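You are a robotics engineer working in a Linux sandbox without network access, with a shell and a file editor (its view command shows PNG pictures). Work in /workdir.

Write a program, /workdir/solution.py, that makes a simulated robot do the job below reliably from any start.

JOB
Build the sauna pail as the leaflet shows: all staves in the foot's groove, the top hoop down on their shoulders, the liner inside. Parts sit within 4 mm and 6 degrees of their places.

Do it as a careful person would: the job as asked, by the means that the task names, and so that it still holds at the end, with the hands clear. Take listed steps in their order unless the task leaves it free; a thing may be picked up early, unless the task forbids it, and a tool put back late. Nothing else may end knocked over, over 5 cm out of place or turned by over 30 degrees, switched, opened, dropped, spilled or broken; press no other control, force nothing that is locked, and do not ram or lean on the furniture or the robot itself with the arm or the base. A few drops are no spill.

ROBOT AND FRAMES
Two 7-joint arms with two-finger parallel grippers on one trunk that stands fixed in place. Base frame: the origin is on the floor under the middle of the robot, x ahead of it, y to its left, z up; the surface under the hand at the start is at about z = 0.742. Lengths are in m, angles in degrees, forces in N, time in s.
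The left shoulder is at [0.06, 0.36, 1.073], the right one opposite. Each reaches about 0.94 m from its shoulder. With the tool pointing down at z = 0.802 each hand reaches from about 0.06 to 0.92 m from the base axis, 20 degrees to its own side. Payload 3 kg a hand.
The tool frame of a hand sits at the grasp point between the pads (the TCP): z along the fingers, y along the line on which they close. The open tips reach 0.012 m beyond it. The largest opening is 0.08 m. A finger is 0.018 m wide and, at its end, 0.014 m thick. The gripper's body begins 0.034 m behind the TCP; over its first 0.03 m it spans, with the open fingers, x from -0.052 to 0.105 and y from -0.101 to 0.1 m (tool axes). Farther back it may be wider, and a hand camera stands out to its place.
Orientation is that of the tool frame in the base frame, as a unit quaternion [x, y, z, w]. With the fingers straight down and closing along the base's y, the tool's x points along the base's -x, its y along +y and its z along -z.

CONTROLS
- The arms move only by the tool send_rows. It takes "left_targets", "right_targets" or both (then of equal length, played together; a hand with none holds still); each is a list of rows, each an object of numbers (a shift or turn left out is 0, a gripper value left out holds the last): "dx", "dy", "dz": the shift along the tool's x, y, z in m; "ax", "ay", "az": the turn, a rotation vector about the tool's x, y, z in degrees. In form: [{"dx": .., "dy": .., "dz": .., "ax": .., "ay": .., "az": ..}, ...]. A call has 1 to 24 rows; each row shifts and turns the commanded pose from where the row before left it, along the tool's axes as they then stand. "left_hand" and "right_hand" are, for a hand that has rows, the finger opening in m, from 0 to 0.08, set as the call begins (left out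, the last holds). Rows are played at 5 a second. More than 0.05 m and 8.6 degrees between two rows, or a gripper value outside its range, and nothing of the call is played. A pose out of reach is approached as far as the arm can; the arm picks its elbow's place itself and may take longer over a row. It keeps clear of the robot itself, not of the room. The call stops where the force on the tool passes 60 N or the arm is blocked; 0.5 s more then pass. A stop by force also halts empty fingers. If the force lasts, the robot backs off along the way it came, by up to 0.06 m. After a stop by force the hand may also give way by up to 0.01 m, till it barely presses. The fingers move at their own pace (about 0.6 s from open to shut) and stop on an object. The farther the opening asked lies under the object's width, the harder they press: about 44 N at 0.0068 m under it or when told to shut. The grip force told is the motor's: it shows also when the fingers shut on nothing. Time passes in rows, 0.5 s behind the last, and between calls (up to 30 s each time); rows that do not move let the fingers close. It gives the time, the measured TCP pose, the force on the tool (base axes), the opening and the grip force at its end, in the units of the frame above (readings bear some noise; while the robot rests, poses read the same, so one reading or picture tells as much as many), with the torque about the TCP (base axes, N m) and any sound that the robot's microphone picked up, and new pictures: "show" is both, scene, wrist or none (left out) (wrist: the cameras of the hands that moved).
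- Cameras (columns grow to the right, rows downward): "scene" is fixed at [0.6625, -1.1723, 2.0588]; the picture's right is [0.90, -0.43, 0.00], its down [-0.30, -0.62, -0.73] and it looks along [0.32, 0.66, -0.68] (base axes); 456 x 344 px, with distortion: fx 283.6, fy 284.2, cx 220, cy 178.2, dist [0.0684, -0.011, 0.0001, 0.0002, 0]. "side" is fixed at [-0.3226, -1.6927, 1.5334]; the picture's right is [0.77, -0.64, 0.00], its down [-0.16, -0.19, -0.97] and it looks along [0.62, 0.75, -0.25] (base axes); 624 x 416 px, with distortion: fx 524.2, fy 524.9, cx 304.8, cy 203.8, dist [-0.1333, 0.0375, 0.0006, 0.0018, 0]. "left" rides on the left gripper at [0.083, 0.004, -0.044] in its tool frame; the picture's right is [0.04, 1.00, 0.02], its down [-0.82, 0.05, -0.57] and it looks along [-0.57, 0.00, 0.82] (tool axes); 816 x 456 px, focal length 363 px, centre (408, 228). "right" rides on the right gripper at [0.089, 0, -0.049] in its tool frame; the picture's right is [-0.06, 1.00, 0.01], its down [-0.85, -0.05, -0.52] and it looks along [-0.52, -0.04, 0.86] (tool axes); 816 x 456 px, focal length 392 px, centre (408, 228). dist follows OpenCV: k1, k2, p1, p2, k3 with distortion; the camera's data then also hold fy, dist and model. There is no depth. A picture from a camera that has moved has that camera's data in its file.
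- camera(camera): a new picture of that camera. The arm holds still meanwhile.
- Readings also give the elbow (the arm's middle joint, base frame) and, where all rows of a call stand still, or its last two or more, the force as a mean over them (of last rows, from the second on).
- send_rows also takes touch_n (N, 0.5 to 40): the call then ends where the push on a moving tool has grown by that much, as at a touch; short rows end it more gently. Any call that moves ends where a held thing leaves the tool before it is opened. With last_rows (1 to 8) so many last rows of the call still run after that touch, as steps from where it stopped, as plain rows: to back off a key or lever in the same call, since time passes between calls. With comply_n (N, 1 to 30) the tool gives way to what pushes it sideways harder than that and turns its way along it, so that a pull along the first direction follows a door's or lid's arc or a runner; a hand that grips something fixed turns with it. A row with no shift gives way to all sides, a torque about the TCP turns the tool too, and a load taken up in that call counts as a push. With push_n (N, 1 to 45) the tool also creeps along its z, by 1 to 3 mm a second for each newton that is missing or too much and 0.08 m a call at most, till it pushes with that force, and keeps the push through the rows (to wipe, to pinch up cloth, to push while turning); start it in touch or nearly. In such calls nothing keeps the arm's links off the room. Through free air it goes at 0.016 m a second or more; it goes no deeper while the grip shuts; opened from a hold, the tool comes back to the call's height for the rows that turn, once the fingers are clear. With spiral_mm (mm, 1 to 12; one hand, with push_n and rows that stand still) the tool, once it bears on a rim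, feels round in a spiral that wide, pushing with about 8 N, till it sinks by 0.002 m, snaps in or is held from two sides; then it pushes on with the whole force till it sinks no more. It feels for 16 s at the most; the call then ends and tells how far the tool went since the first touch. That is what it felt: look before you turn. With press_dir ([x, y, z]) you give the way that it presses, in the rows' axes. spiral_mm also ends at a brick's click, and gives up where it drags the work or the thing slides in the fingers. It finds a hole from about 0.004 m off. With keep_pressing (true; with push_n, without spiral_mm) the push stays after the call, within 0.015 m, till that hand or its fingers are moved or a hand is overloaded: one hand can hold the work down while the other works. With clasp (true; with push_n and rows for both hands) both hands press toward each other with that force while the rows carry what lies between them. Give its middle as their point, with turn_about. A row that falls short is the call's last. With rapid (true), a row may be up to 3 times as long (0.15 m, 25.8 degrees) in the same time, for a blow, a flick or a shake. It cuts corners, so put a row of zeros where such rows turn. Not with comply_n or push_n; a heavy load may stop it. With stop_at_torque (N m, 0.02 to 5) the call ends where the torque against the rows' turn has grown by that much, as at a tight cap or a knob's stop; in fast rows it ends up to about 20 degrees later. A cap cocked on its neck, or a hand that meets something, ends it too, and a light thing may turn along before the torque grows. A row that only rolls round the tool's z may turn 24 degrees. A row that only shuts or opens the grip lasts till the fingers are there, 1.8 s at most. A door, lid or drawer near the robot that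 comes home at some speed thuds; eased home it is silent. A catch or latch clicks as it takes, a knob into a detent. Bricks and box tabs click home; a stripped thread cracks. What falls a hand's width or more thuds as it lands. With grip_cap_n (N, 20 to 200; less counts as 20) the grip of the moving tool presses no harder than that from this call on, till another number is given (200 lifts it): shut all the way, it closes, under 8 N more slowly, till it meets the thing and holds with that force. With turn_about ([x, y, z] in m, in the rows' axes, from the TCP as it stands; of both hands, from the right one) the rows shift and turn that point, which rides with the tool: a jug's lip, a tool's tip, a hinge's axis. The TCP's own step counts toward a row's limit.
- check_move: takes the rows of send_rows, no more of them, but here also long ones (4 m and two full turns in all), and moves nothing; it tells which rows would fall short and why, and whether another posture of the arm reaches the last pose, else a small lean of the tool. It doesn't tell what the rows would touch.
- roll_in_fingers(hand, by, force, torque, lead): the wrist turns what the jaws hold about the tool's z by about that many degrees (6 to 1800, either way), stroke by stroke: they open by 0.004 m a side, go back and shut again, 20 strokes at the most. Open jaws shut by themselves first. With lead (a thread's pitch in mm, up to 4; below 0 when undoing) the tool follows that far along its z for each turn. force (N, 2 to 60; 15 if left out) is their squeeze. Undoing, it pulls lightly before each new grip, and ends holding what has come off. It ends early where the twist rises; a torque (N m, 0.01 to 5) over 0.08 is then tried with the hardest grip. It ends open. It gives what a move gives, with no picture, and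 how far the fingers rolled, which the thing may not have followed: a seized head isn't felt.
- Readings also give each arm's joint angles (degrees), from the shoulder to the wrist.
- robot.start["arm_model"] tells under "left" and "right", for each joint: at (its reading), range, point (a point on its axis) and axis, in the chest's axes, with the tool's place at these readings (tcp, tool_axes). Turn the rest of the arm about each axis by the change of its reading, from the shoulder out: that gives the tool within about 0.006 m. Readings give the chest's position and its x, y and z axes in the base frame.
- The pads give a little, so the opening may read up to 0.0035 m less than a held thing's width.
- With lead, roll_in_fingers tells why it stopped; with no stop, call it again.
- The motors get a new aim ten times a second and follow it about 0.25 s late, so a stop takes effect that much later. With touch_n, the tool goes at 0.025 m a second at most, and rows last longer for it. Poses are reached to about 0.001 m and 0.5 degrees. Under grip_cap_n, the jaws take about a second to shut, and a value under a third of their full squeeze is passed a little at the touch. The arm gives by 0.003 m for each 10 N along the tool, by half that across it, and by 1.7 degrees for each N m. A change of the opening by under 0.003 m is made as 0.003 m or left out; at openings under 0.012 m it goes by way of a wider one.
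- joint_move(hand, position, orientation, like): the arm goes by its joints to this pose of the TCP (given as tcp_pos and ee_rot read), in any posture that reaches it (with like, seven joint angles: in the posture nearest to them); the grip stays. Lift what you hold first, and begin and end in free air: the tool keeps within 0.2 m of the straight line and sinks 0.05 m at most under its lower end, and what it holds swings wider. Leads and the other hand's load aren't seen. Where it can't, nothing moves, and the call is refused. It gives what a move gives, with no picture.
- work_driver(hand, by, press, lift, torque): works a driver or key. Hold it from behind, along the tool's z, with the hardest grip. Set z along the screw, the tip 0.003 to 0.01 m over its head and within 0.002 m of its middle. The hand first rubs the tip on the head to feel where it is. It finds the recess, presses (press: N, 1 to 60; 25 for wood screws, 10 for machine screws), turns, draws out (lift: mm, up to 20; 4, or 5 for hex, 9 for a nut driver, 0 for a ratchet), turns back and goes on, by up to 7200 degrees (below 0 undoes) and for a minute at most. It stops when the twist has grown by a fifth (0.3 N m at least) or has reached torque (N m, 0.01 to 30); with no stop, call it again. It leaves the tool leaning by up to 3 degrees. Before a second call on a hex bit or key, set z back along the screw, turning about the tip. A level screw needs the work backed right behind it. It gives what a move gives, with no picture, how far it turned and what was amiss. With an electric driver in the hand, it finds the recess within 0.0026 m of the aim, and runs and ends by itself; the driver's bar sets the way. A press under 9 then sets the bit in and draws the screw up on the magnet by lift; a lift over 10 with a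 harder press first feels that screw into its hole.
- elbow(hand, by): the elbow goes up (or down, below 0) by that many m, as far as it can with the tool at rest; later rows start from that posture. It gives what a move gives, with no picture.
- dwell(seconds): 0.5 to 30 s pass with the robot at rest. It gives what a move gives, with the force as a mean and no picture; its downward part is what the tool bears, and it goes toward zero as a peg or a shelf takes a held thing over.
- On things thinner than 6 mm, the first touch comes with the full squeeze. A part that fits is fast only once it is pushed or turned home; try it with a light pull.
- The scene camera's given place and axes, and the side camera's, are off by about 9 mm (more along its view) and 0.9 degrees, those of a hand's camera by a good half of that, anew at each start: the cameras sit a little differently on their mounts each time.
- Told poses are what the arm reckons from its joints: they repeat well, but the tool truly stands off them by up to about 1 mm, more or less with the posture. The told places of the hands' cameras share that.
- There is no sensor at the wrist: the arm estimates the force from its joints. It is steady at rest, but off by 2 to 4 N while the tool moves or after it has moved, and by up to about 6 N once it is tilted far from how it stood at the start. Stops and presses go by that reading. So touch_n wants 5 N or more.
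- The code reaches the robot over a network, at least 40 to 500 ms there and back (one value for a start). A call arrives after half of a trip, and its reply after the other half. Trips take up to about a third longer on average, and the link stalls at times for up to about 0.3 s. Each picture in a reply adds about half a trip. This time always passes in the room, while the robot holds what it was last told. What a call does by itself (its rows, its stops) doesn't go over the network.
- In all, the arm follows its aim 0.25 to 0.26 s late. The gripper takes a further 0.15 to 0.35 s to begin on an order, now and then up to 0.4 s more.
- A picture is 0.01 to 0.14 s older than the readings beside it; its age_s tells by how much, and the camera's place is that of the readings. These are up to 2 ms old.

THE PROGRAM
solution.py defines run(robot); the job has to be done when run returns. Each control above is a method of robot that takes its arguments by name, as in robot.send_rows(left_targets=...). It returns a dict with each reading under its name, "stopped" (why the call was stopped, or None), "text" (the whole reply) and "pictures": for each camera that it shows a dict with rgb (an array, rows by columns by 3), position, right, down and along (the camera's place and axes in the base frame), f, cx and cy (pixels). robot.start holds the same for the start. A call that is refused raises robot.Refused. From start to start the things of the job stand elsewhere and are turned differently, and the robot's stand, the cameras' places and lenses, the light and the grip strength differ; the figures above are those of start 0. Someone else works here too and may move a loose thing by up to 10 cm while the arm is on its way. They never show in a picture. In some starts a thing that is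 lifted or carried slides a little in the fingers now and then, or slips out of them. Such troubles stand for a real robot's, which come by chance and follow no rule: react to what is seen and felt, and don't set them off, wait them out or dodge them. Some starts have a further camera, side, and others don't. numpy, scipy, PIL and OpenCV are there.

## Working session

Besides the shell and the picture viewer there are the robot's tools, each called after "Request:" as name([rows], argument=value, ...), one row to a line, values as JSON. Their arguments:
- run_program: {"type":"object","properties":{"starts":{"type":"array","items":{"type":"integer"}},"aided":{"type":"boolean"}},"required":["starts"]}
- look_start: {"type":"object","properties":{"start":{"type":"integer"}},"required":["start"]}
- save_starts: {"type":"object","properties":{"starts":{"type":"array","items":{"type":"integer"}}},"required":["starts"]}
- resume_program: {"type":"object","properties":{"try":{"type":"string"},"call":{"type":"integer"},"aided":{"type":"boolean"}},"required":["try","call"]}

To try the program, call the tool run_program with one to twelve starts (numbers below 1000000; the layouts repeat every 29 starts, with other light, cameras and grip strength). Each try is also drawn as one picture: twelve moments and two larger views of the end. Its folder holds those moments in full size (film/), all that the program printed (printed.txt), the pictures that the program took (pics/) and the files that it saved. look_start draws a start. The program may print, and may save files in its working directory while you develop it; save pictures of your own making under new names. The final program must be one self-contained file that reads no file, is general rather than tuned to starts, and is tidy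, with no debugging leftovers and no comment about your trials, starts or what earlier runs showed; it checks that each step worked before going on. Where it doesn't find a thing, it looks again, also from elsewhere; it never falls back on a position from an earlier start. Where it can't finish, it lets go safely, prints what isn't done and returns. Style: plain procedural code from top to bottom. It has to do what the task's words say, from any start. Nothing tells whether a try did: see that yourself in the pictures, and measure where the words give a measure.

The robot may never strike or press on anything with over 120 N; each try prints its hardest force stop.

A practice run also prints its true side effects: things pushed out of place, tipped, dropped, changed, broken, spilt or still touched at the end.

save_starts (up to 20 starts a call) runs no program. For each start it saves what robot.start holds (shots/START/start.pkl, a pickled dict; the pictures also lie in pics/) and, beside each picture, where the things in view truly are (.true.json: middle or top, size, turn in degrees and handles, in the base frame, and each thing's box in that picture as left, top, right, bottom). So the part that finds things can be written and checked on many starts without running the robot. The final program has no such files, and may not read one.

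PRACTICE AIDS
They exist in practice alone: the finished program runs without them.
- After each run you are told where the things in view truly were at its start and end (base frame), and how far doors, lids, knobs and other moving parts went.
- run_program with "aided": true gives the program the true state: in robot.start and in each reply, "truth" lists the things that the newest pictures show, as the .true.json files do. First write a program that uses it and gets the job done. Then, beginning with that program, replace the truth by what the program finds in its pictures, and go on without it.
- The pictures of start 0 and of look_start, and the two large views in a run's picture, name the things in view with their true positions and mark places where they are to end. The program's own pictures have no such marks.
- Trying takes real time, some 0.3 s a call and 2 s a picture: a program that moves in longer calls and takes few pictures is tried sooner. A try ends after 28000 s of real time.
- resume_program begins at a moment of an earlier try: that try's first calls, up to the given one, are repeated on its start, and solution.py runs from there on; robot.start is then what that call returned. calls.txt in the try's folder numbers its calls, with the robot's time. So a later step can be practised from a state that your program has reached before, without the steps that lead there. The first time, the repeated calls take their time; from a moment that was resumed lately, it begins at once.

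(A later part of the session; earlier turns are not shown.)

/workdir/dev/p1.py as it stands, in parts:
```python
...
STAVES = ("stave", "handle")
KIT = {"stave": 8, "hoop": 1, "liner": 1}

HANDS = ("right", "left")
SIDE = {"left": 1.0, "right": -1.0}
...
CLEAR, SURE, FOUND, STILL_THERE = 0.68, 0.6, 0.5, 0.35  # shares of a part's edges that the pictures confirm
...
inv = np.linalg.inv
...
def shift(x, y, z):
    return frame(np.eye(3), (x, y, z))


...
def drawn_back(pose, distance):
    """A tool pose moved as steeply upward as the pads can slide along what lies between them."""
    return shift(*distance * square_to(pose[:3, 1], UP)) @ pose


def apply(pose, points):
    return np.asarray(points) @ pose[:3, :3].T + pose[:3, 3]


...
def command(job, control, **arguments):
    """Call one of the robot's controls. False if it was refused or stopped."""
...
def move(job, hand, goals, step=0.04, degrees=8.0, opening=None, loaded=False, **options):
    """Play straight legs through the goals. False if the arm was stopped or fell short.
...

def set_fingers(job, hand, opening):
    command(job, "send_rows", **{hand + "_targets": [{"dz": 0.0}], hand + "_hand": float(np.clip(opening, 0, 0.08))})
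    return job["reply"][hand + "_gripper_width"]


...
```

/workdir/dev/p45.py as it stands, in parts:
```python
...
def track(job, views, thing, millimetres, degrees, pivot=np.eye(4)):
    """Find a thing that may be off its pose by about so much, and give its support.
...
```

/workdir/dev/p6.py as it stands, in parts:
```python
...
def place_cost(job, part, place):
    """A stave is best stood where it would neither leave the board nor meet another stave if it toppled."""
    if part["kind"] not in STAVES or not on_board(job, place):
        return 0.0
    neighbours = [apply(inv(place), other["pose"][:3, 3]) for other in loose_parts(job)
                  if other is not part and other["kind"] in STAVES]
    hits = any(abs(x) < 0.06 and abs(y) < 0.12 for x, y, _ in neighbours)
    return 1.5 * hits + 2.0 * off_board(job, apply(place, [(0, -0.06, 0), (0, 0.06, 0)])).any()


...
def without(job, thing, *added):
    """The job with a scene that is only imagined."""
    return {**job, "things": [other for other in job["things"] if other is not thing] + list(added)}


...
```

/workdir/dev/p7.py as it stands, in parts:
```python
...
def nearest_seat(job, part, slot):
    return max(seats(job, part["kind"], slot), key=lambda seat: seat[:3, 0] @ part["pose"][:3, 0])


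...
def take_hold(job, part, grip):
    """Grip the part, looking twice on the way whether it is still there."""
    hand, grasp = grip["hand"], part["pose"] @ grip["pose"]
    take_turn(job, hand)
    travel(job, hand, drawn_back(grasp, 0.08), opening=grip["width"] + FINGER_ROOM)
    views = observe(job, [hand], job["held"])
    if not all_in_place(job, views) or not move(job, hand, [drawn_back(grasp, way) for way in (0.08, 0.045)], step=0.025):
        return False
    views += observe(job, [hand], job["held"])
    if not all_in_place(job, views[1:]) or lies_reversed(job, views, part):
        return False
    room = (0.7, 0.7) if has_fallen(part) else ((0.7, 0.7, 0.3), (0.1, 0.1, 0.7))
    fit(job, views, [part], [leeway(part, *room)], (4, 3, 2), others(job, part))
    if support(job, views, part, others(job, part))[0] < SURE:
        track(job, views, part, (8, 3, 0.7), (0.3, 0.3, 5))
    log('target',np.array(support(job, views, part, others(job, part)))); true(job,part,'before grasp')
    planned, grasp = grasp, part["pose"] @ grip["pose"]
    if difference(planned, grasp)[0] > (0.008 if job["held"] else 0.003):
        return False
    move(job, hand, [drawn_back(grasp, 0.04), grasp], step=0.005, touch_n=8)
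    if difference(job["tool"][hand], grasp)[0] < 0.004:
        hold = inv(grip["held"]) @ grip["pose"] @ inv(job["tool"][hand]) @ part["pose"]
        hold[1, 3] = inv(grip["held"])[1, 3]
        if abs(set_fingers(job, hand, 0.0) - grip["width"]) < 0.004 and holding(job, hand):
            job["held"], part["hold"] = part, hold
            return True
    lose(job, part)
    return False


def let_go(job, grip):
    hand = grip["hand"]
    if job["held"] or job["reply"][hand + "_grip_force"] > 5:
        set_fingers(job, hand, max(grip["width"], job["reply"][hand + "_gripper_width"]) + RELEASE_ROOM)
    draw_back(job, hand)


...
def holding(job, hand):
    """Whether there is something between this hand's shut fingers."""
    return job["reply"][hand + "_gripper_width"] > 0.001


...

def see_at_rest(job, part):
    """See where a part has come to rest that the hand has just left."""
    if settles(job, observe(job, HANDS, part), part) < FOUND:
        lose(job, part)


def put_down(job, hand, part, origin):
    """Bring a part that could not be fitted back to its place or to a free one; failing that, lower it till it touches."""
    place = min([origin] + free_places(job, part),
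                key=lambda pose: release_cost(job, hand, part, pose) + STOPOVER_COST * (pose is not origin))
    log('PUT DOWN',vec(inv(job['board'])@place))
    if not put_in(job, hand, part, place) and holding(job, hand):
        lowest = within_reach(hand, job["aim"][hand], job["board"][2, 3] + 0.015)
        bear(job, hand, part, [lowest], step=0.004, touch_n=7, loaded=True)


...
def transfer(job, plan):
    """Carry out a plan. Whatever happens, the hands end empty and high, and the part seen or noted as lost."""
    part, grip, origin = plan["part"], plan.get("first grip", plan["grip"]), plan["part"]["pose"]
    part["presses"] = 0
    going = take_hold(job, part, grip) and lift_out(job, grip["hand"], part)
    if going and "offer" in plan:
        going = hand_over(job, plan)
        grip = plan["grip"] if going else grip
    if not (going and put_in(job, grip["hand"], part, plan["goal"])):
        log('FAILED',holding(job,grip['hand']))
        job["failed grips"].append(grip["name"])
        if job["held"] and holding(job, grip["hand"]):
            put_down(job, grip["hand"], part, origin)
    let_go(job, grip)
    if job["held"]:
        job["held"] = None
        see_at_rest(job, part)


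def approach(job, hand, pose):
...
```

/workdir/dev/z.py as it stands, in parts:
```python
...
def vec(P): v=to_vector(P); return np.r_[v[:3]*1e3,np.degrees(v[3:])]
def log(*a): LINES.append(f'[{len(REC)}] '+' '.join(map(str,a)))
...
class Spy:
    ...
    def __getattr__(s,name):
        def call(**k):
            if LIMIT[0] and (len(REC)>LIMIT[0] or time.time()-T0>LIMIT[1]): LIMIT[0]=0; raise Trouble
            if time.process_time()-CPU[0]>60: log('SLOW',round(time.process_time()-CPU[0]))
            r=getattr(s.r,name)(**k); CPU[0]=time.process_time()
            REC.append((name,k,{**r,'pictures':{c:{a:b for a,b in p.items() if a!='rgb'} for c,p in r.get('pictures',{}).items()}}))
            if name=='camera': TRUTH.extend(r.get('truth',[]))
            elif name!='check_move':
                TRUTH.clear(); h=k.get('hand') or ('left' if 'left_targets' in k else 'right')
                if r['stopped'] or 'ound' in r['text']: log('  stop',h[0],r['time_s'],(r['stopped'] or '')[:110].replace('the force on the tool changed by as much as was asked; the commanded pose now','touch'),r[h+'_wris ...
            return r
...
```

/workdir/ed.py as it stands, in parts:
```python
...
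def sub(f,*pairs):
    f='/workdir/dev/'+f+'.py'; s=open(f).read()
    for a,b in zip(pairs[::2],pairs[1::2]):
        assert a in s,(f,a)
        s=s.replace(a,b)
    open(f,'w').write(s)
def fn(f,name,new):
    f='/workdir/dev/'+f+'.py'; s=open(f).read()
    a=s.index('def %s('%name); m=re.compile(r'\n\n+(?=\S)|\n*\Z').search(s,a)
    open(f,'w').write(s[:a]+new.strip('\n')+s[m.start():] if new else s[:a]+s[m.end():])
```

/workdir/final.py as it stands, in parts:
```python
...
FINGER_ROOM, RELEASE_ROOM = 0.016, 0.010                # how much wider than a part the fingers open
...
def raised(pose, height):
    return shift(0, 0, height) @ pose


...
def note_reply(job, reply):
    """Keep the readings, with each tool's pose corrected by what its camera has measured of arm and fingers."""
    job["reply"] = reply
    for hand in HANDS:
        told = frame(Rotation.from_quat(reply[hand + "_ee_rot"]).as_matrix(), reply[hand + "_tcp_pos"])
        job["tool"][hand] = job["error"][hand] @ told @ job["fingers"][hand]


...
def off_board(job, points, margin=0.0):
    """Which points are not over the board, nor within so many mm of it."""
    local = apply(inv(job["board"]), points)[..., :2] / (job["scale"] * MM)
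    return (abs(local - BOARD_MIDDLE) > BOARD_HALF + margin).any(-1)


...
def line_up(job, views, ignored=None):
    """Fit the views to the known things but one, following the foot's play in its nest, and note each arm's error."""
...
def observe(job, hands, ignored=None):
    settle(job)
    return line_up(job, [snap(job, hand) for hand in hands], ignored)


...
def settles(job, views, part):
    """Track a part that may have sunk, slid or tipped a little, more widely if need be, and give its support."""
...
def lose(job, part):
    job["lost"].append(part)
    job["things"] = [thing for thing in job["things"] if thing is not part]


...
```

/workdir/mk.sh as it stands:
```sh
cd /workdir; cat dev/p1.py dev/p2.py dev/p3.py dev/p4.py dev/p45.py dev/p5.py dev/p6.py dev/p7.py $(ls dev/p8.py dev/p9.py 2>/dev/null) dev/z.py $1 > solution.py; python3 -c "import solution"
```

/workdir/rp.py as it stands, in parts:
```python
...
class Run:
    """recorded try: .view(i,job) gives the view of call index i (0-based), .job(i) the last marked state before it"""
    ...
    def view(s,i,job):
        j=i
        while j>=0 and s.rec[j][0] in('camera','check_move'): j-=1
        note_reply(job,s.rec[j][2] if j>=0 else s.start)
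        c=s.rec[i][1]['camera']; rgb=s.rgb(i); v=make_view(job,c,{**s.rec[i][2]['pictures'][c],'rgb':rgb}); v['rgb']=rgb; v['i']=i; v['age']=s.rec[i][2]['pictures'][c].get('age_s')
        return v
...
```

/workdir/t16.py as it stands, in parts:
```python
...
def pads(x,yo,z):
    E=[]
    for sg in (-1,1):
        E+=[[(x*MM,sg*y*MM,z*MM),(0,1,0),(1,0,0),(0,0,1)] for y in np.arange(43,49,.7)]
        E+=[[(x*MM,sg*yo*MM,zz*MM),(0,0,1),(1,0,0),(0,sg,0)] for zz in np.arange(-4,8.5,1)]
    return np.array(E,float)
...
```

```bash
cd /workdir && grep -n '"held"' dev/p[1-5].py dev/p45.py | cut -c1-140; cat ed.py; python3 - <<'E'
from ed import *
sub('dev/p1.py','''def set_fingers(job, hand, opening):
    command(job, "send_rows", **{hand + "_targets": [{"dz": 0.0}], hand + "_hand": float(np.clip(opening, 0, 0.08))})
''','''def set_fingers(job, hand, opening, **options):
    options[hand + "_hand"] = float(np.clip(opening, 0, 0.08))
    command(job, "send_rows", **{hand + "_targets": [{"dz": 0.0}]}, **options)
''',
'''KIT = {"stave": 8, "hoop": 1, "liner": 1}
''','''KIT = {"stave": 8, "hoop": 1, "liner": 1}
SQUEEZE = {"stave": 200, "handle": 200, "hoop": 35, "liner": 25}  # the most that the grip may press, in N
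''')
sub('dev/p7.py','''        if abs(set_fingers(job, hand, 0.0) - grip["width"]) < 0.004 and holding(job, hand):
''','''        width = set_fingers(job, hand, 0.0, grip_cap_n=SQUEEZE[part["kind"]])
        if abs(width - grip["width"]) < 0.004 and holding(job, hand):
''',
'''def put_down(job, hand, part, origin):''','''def clings(job, views, hand, part):
    """Whether the part has come up with one of the open pads."""
    tool, aside = views[HANDS.index(hand)]["pose"], 0.4 * job["reply"][hand + "_gripper_width"]
    trials = [{**part, "pose": tool @ shift(0, side * aside, 0) @ part["hold"]} for side in (-1, 1)]
    return max(track(without(job, part), views, trial, 3, 3, inv(part["hold"])) for trial in trials) > FOUND


def leave(job, grip, part):
    """Let the held part go and see where it rests. Should it come up with a pad, set it back and open wider."""
    hand, place, pose = grip["hand"], job["aim"][grip["hand"]], part["pose"]
    for attempt in range(4):
        if attempt:
            move(job, hand, [drawn_back(place, 0.04), place], step=0.005, touch_n=7)
        let_go(job, grip)
        part["pose"] = pose
        views = observe(job, HANDS, part)
        quality = settles(job, views, part)
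        if quality > SURE or not clings(job, views, hand, part):
            break
        log('CLINGS')
    job["held"] = None
    if quality < FOUND:
        lose(job, part)


def put_down(job, hand, part, origin):''',
'''    let_go(job, grip)
    if job["held"]:
        job["held"] = None
        see_at_rest(job, part)
''','''    if job["held"]:
        leave(job, grip, part)
    else:
        let_go(job, grip)
''',
'''def see_at_rest(job, part):
    """See where a part has come to rest that the hand has just left."""
    if settles(job, observe(job, HANDS, part), part) < FOUND:
        lose(job, part)


''','',
'''    see_at_rest(job, part)
''','''    if settles(job, observe(job, HANDS, part), part) < FOUND:
        lose(job, part)
''')
sub('dev/p6.py','''    return 1.5 * hits + 2.0 * off_board(job, apply(place, [(0, -0.06, 0), (0, 0.06, 0)])).any()
''','''    at_front = part["kind"] == "handle" and (inv(job["board"]) @ place)[1, 3] < -0.1
    return 1.5 * hits + 2.5 * at_front + 2.0 * off_board(job, apply(place, [(0, -0.06, 0), (0, 0.06, 0)])).any()
''')
E
grep -n "see_at_rest" dev/*.py; cat ut.py | head -20
```

```text
dev/p5.py:35:    if OTHER[hand] not in job["parked"] and not job["held"]:
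dev/p5.py:189:    if part["kind"] != "stave" or not has_fallen(part) or job["held"]:
dev/p5.py:211:    for part in [job["held"]] if job["held"] else loose_parts(job):
import re
def sub(f,*pairs):
    f='/workdir/dev/'+f+'.py'; s=open(f).read()
    for a,b in zip(pairs[::2],pairs[1::2]):
        assert a in s,(f,a)
        s=s.replace(a,b)
    open(f,'w').write(s)
def fn(f,name,new):
    f='/workdir/dev/'+f+'.py'; s=open(f).read()
    a=s.index('def %s('%name); m=re.compile(r'\n\n+(?=\S)|\n*\Z').search(s,a)
    open(f,'w').write(s[:a]+new.strip('\n')+s[m.start():] if new else s[:a]+s[m.end():])
dev/p7.py:191:def see_at_rest(job, part):
dev/p7.py:231:        see_at_rest(job, part)
dev/p7.py:287:    see_at_rest(job, part)
import os,pickle,sys,time
os.environ['OMP_NUM_THREADS']='1';os.environ['OPENBLAS_NUM_THREADS']='1'
import glob
for _f in sorted(glob.glob('/workdir/dev/p[0-9]*.py')): exec(compile(open(_f).read(),_f,'exec'))
np.set_printoptions(suppress=True,linewidth=200,precision=2)
KIND={'long handle stave':'handle','pail stave':'stave','copper top hoop':'hoop','black pail liner':'liner','pail foot':'foot'}
def tp(t): return shift(t['centre'][0],t['centre'][1],t['foot_top_z'][0])@turn('z',t['yaw'])
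def vec(P): v=to_vector(P); return np.r_[v[:3]*1e3,np.degrees(v[3:])]
def load(path):
    L=pickle.load(open(path,'rb'))
    job=dict(tool={},mount={},error={h:np.eye(4) for h in HANDS},fingers={h:np.eye(4) for h in HANDS},aim={h:np.eye(4) for h in HANDS},random=np.random.default_rng(0),scale=1.0)
    V=[];T=[]
    for e in L:
        job['reply']=e['reply']; job['tool']=e['tool']
        v=make_view(job,e['camera'],e['picture']); v['rgb']=e['picture']['rgb']; V.append(v)
        for t in e['reply'].get('truth',[]):
            if not any(b['name']==t['name'] and b.get('centre')==t.get('centre') for b in T): T.append(t)
    k=[t['size'][0]/.732 for t in T if 'board' in t['name']] or [t['size'][2]/.172 for t in T if 'long' in t['name']]
    return job,V,[dict(kind=KIND[t['name']],pose=tp(t),t=t) for t in T if t['name'] in KIND],k[0]
def draw(job,view,things,scenery=(),z=2,crop=None):Traceback (most recent call last):
  File "<stdin>", line 2, in <module>
  File "/workdir/ed.py", line 3, in sub
    f='/workdir/dev/'+f+'.py'; s=open(f).read()
                                 ~~~~^^^
FileNotFoundError: [Errno 2] No such file or directory: '/workdir/dev/dev/p1.py.py'
```

```bash
cd /workdir && python3 - <<'E'
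from ed import *
sub('p1','''def set_fingers(job, hand, opening):
    command(job, "send_rows", **{hand + "_targets": [{"dz": 0.0}], hand + "_hand": float(np.clip(opening, 0, 0.08))})
''','''def set_fingers(job, hand, opening, **options):
    options[hand + "_hand"] = float(np.clip(opening, 0, 0.08))
    command(job, "send_rows", **{hand + "_targets": [{"dz": 0.0}]}, **options)
''',
'''KIT = {"stave": 8, "hoop": 1, "liner": 1}
''','''KIT = {"stave": 8, "hoop": 1, "liner": 1}
SQUEEZE = {"stave": 200, "handle": 200, "hoop": 35, "liner": 25}  # the most that the grip may press, in N
''')
sub('p7','''        if abs(set_fingers(job, hand, 0.0) - grip["width"]) < 0.004 and holding(job, hand):
''','''        width = set_fingers(job, hand, 0.0, grip_cap_n=SQUEEZE[part["kind"]])
        if abs(width - grip["width"]) < 0.004 and holding(job, hand):
''',
'''def put_down(job, hand, part, origin):''','''def clings(job, views, hand, part):
    """Whether the part has come up with one of the open pads."""
    tool, aside = views[HANDS.index(hand)]["pose"], 0.4 * job["reply"][hand + "_gripper_width"]
    trials = [{**part, "pose": tool @ shift(0, side * aside, 0) @ part["hold"]} for side in (-1, 1)]
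    return max(track(without(job, part), views, trial, 3, 3, inv(part["hold"])) for trial in trials) > FOUND


def leave(job, grip, part):
    """Let the held part go and see where it rests. Should it come up with a pad, set it back and open wider."""
    hand, place, pose = grip["hand"], job["aim"][grip["hand"]], part["pose"]
    for attempt in range(4):
        if attempt:
            move(job, hand, [drawn_back(place, 0.04), place], step=0.005, touch_n=7)
        let_go(job, grip)
        part["pose"] = pose
        views = observe(job, HANDS, part)
        quality = settles(job, views, part)
        if quality > SURE or not clings(job, views, hand, part):
            break
        log('CLINGS')
    job["held"] = None
    if quality < FOUND:
        lose(job, part)


def put_down(job, hand, part, origin):''',
'''    let_go(job, grip)
    if job["held"]:
        job["held"] = None
        see_at_rest(job, part)
''','''    if job["held"]:
        leave(job, grip, part)
    else:
        let_go(job, grip)
''',
'''def see_at_rest(job, part):
    """See where a part has come to rest that the hand has just left."""
    if settles(job, observe(job, HANDS, part), part) < FOUND:
        lose(job, part)


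''','',
'''    see_at_rest(job, part)
''','''    if settles(job, observe(job, HANDS, part), part) < FOUND:
        lose(job, part)
''')
sub('p6','''    return 1.5 * hits + 2.0 * off_board(job, apply(place, [(0, -0.06, 0), (0, 0.06, 0)])).any()
''','''    near_brink = part["kind"] == "handle" and (inv(job["board"]) @ place)[1, 3] < -0.1
    return 1.5 * hits + 2.5 * near_brink + 2.0 * off_board(job, apply(place, [(0, -0.06, 0), (0, 0.06, 0)])).any()
''')
E
grep -n "see_at_rest" dev/*.py
cat > t53.py <<'E'
from rp import *
r=Run('030_start64')
for mk,g,cams in ((426,434,(453,454)),(384,392,(412,413))):
    job=r.job(mk)
    part=[p for p in job['things'] if p['kind']=='liner'][0]
    hand='left' if 'left_targets' in r.rec[g][1] else 'right'
    print(r.rec[g][1],[r.rec[c][:2] for c in cams])
    note_reply(job,r.rec[g][2]); part['hold']=inv(job['tool'][hand])@part['pose']
    part['pose']=nearest_seat(job,part,None)
    V=line_up(job,[r.view(c,job) for c in cams],part)
    tool, aside = V[HANDS.index(hand)]["pose"], 0.4 * job["reply"][hand + "_gripper_width"]
    for side in (-1,1):
        t={**part, "pose": tool @ shift(0, side * aside, 0) @ part["hold"]}
        print(side,track(without(job, part), V, t, 3, 3, inv(part["hold"])),vec(inv(tool)@t['pose']@inv(part['hold'])))
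    print(settles(job,V,part),clings(job,V,hand,part))
E
python3 t53.py
```

```text
{'left_targets': [{'dz': 0.0}], 'left_hand': 0.0} [('camera', {'camera': 'right'}), ('camera', {'camera': 'left'})]
views [ 0.27  0.04  1.29 -0.11 -0.    0.07  0.84 85.5 ] [-0.16 -0.41 -0.01 -0.13 -0.01 -0.05  0.5  17.  ] [ 0.12  0.01 -0.02]
-1 0.7852229594271193 [ 0.76 -7.52 -1.15 -1.46 -0.26 -0.7 ]
1 0.8038349722150041 [ 0.88 -7.63 -0.93 -1.57 -0.15 -0.24]
rest 0.41 [ 0.62 46.5 ] [ 0.14 41.  ]
0.4145310202710107 True
{'right_targets': [{'dz': 0.0}], 'right_hand': 0.0} [('camera', {'camera': 'right'}), ('camera', {'camera': 'left'})]
views [ 0.43  0.22  0.51 -0.01 -0.   -0.02  0.67 36.5 ] [  0.6    0.5   -0.24  -0.17   0.02  -0.02   0.77 104.5 ] [-0.18  0.25 -0.03]
-1 0.37752103991450353 [ -0.98 -11.72   7.03  -9.18   2.96  -1.38]
1 0.4250082474245588 [  0.14   5.93 -11.49   0.46   2.99   0.23]
rest 0.74 [ 0.76 93.  ] [ 0.68 77.5 ]
0.7432011938106097 False
```

```bash
cd /workdir && python3 - <<'E'
from ed import *
fn('p7','clings','''def clings(job, views, hand, part):
    """Whether the part has come up with one of the open pads; if so, its place in the hand is noted."""
    tool, aside = views[HANDS.index(hand)]["pose"], job["reply"][hand + "_gripper_width"] / 2
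    for side in (-1, 1):
        trial = {**part, "pose": tool @ shift(0, side * aside, 0) @ part["hold"]}
        if track(without(job, part), views, trial, 3, 3, inv(part["hold"])) > SURE:
            return inv(tool) @ trial["pose"]
    return None
''')
sub('p7','''def clings(job, views, hand, part):
    """Whether the part has come up with one of the open pads; if so, its place in the hand is noted."""''','''def clinging(job, views, hand, part):
    """The part's pose in the tool frame if it has come up with one of the open pads, or None."""''')
fn('p7','leave','''def leave(job, grip, part):
    """Let the held part go and see where it rests. Should it come up with a pad, set it back and open wider."""
    hand, pose, hold = grip["hand"], part["pose"], None
    for _ in range(4):
        if hold is not None:
            move(job, hand, [raised(pose @ inv(hold), height) for height in (0.09, -0.004)], step=0.005, touch_n=9, loaded=True)
            set_fingers(job, hand, job["reply"][hand + "_gripper_width"] + RELEASE_ROOM)
        let_go(job, grip)
        part["pose"] = pose
        views = observe(job, HANDS, part)
        quality = settles(job, views, part)
        hold = clinging(job, views, hand, part) if quality < SURE else None
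        if hold is None:
            break
        log('CLINGS')
    job["held"] = None
    if quality < FOUND:
        lose(job, part)
''')
E
sed -n 446,456p runs/030_start64/calls.txt | cut -c1-170
cat > t54.py <<'E'
from rp import *
import base64,zlib
r=Run('030_start64'); job=r.job(426)
part=[p for p in job['things'] if p['kind']=='liner'][0]
note_reply(job,r.rec[434][2]); part['hold']=inv(job['tool']['left'])@part['pose']
note_reply(job,r.rec[448][2]); part['pose']=job['tool']['left']@part['hold']
print(r.rec[448][1].keys(), r.rec[448][2]['time_s'], r.rec[449][1])
job.pop('reply')
open('/tmp/resume.py','w').write('''RESUME=%r
_build=build
def build(job):
    part=[p for p in job['things'] if p['kind']=='liner'][0]; job['held']=part
    leave(job,{'hand':'left','width':0.004},part)
    _build(job)
'''%base64.b85encode(zlib.compress(pickle.dumps(job))))
os.system('sh mk.sh /tmp/resume.py')
E
python3 t54.py
```

```text
446 792.5 s send_rows
447 797.9 s send_rows
448 799.8 s send_rows
449 802.9 s send_rows
450 803.9 s send_rows
451 805.3 s send_rows
452 806.3 s send_rows
453 807.4 s dwell
454 807.6 s camera
455 807.8 s camera
456 813.2 s send_rows
dict_keys(['left_targets', 'touch_n']) 802.9 {'left_targets': [{'dz': 0.0}], 'left_hand': 0.01409419310328216}
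```

Request:
resume_program(try="030_start64", call=449, aided=true)

```text
start 64: the program ran to its end; ended at 928 s after 70 calls; force stops 0; side effects: none; picture: runs/031_start64/film.png
truly, at the start (base frame, m): long handle stave middle [0.708, 0.122, 0.849], turned -73.0 degrees; pail stave middle [0.821, -0.152, 0.815], turned -95.0 degrees; pail stave middle [0.78, -0.164, 0.815], turned -81.0 degrees; pail stave middle [0.716, -0.174, 0.815], turned 100.0 degrees; pail stave middle [0.635, -0.209, 0.815], turned 114.0 degrees; pail stave middle [0.607, 0.098, 0.815], turned 99.0 degrees; pail stave middle [0.671, 0.109, 0.815], turned 99.0 degrees; pail stave middle [0.8, 0.129, 0.815], turned -81.0 degrees; copper top hoop middle [0.594, 0.253, 0.77], turned 175.0 degrees; black pail liner middle [0.877, -0.338, 0.813], turned 116.0 degrees; pail foot middle [0.745, -0.024, 0.776], turned -81.0 degrees; pail work board middle [0.725, -0.027, 0.764], turned -81.0 degrees
truly, at the end (base frame, m): long handle stave middle [0.81, -0.014, 0.853], turned 99.0 degrees; pail stave middle [0.785, 0.031, 0.819], turned 144.0 degrees; pail stave middle [0.735, 0.043, 0.819], turned -171.0 degrees; pail stave middle [0.756, -0.091, 0.819], turned 9.0 degrees; pail stave middle [0.678, -0.034, 0.819], turned -81.0 degrees; pail stave middle [0.705, -0.079, 0.819], turned -36.0 degrees; pail stave middle [0.8, -0.065, 0.819], turned 54.0 degrees; pail stave middle [0.691, 0.016, 0.819], turned -126.0 degrees; copper top hoop middle [0.745, -0.024, 0.86], turned 144.0 degrees; black pail liner middle [0.745, -0.025, 0.841], turned 110.0 degrees
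The pail is built.
```

```bash
cd /workdir && grep -v "inspect\|views\|check" runs/031_start64/log.txt | cut -c1-160 | head -50; python3 - <<'E'
from rp import *
r=Run('031_start64')
for i,(a,b,c) in enumerate(r.rec):
    if a=='send_rows' and (i<22 or 'grip_cap_n' in b or 'grip_cap_n' in r.rec[i-1][1]or 'grip_cap_n' in r.rec[i-2][1]):
        h='left' if 'left_targets' in b else 'right'
        print(i,a,{x:(len(y) if 'targets' in x else round(y,3)) for x,y in b.items()},c['time_s'],c[h+'_tcp_pos'],c[h+'_gripper_width'],c[h+'_grip_force'],c[h+'_wrist_force'])
E
```

```text
[0] scale 1.02354827582054 [array([0.65, 1.69, 8.32, 0.15, 0.02, 0.19]), array([ 3.87, -3.64,  1.28,  0.14, -0.37,  0.07])]
[6] rest 0.4 [ 0.59 48.  ] [ 0.13 41.5 ]
[6]    TRUE rest err [  -3.38    7.64 -119.09] yaw -11.7 tilt 4.1 1
[6] CLINGS
[14] rest 0.8 [ 0.73 79.5 ] [ 0.83 69.5 ]
[14]    TRUE rest err [ 0.98 -0.55  0.47] yaw -11.8 tilt 0.2 0
[27] ===== liner None left w 4 cost 0.2  [-4. -1. -1.] [   0.73    0.04    0.89 -171.86   -1.72   -0.11] [   0.74    0.03    0.89 -171.19   -1.7    -0.22]
[34] target [  0.79 110.  ]
[34]    TRUE before grasp err [ 0.57 -0.78  0.69] yaw -11.9 tilt 0.1 0
[41] held 0.8 [ 0.04 -0.7   1.11  0.02  0.07 -0.09] [ 0.78 40.  ] [ 0.75 51.  ]
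[41]    TRUE held, seen err [ 0.52 -0.22  1.21] yaw -11.3 tilt 0.3 0
[46] held 0.81 [ 0.03 -0.09 -0.29  0.13 -0.09 -0.17] [  0.82 100.  ] [ 0.7 47. ]
[46]    TRUE held, seen err [ 0.78 -0.45  1.1 ] yaw -11.1 tilt 0.4 0
[50]   stop l 894.6 stopped in row 11 (left hand): touch l [0.7, 0.3, 0.4] 0.0027 
[50] depth (0, 0) 0.4
[50] centre [ 0.14 -0.49]
[50] centre [ 0.14 -0.49]
[50] centre [ 0.14 -0.49]
[50] centre [ 0.14 -0.49]
[56] rest 0.81 [ 0.72 80.5 ] [ 0.85 76.  ]
[56]    TRUE rest err [-0.48 -0.85  0.58] yaw -10.9 tilt 0.2 0
[56] misfit [0.6 0.2 0.4 0.2]
[69] ===== end
[69] OPEN []
0 send_rows {'left_targets': 1, 'left_hand': 0.014} 803.9 [0.7361, 0.0334, 0.893] 0.0143 0.0 [0.9, 0.5, 1.0]
1 send_rows {'left_targets': 5} 805.5 [0.7356, 0.0332, 0.9334] 0.0143 0.1 [0.7, -0.3, -0.2]
2 send_rows {'left_targets': 2} 806.5 [0.7352, 0.0338, 0.9836] 0.0143 0.2 [0.9, -0.5, -1.6]
6 send_rows {'left_targets': 21, 'touch_n': 9} 814.3 [0.7377, 0.0251, 0.893] 0.0143 0.1 [1.0, 0.8, 5.2]
7 send_rows {'left_targets': 1, 'left_hand': 0.024} 815.3 [0.7378, 0.0248, 0.8927] 0.0243 0.0 [1.0, 0.8, 5.0]
8 send_rows {'left_targets': 1, 'left_hand': 0.034} 816.3 [0.7369, 0.0248, 0.8923] 0.034 0.1 [1.9, 0.7, 3.0]
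9 send_rows {'left_targets': 4} 817.7 [0.7369, 0.0241, 0.9308] 0.034 0.2 [0.1, 0.5, 0.0]
10 send_rows {'left_targets': 2} 818.8 [0.7375, 0.0249, 0.986] 0.0343 0.1 [0.8, -0.5, 0.3]
14 send_rows {'left_targets': 18, 'left_hand': 0.08} 825.2 [0.4504, 0.3975, 1.0427] 0.0799 0.1 [0.0, 0.2, 1.2]
15 send_rows {'right_targets': 17, 'right_hand': 0.08} 829.3 [0.721, 0.0303, 1.0243] 0.0799 0.0 [-1.4, -0.3, 0.5]
18 send_rows {'right_targets': 10, 'right_hand': 0.08} 833.2 [0.6326, -0.0284, 1.025] 0.0799 0.0 [-0.4, 0.7, 0.0]
21 send_rows {'right_targets': 4, 'right_hand': 0.08} 836.2 [0.7051, -0.0278, 1.0239] 0.0799 0.1 [0.6, -0.8, 0.2]
35 send_rows {'left_targets': 1, 'grip_cap_n': 25, 'left_hand': 0.0} 869.4 [0.7351, 0.0401, 0.8921] 0.0027 23.5 [0.9, -0.6, 1.6]
36 send_rows {'left_targets': 4} 870.9 [0.7351, 0.0412, 0.922] 0.0027 23.7 [1.5, -0.7, -0.4]
37 send_rows {'left_targets': 6} 872.7 [0.7307, 0.0341, 1.0731] 0.0027 24.5 [1.2, 1.1, -0.8]
```

```bash
cd /workdir && rm -rf dev_bak7 && cp -r dev dev_bak7 && python3 fin.py final.py && sh mk.sh && df -h /workdir | tail -1
```

```text
undefined set()
1894 lines; longest 129 ; over 130: 0
/dev/vda        252G  8.4G   73G  11% /
```

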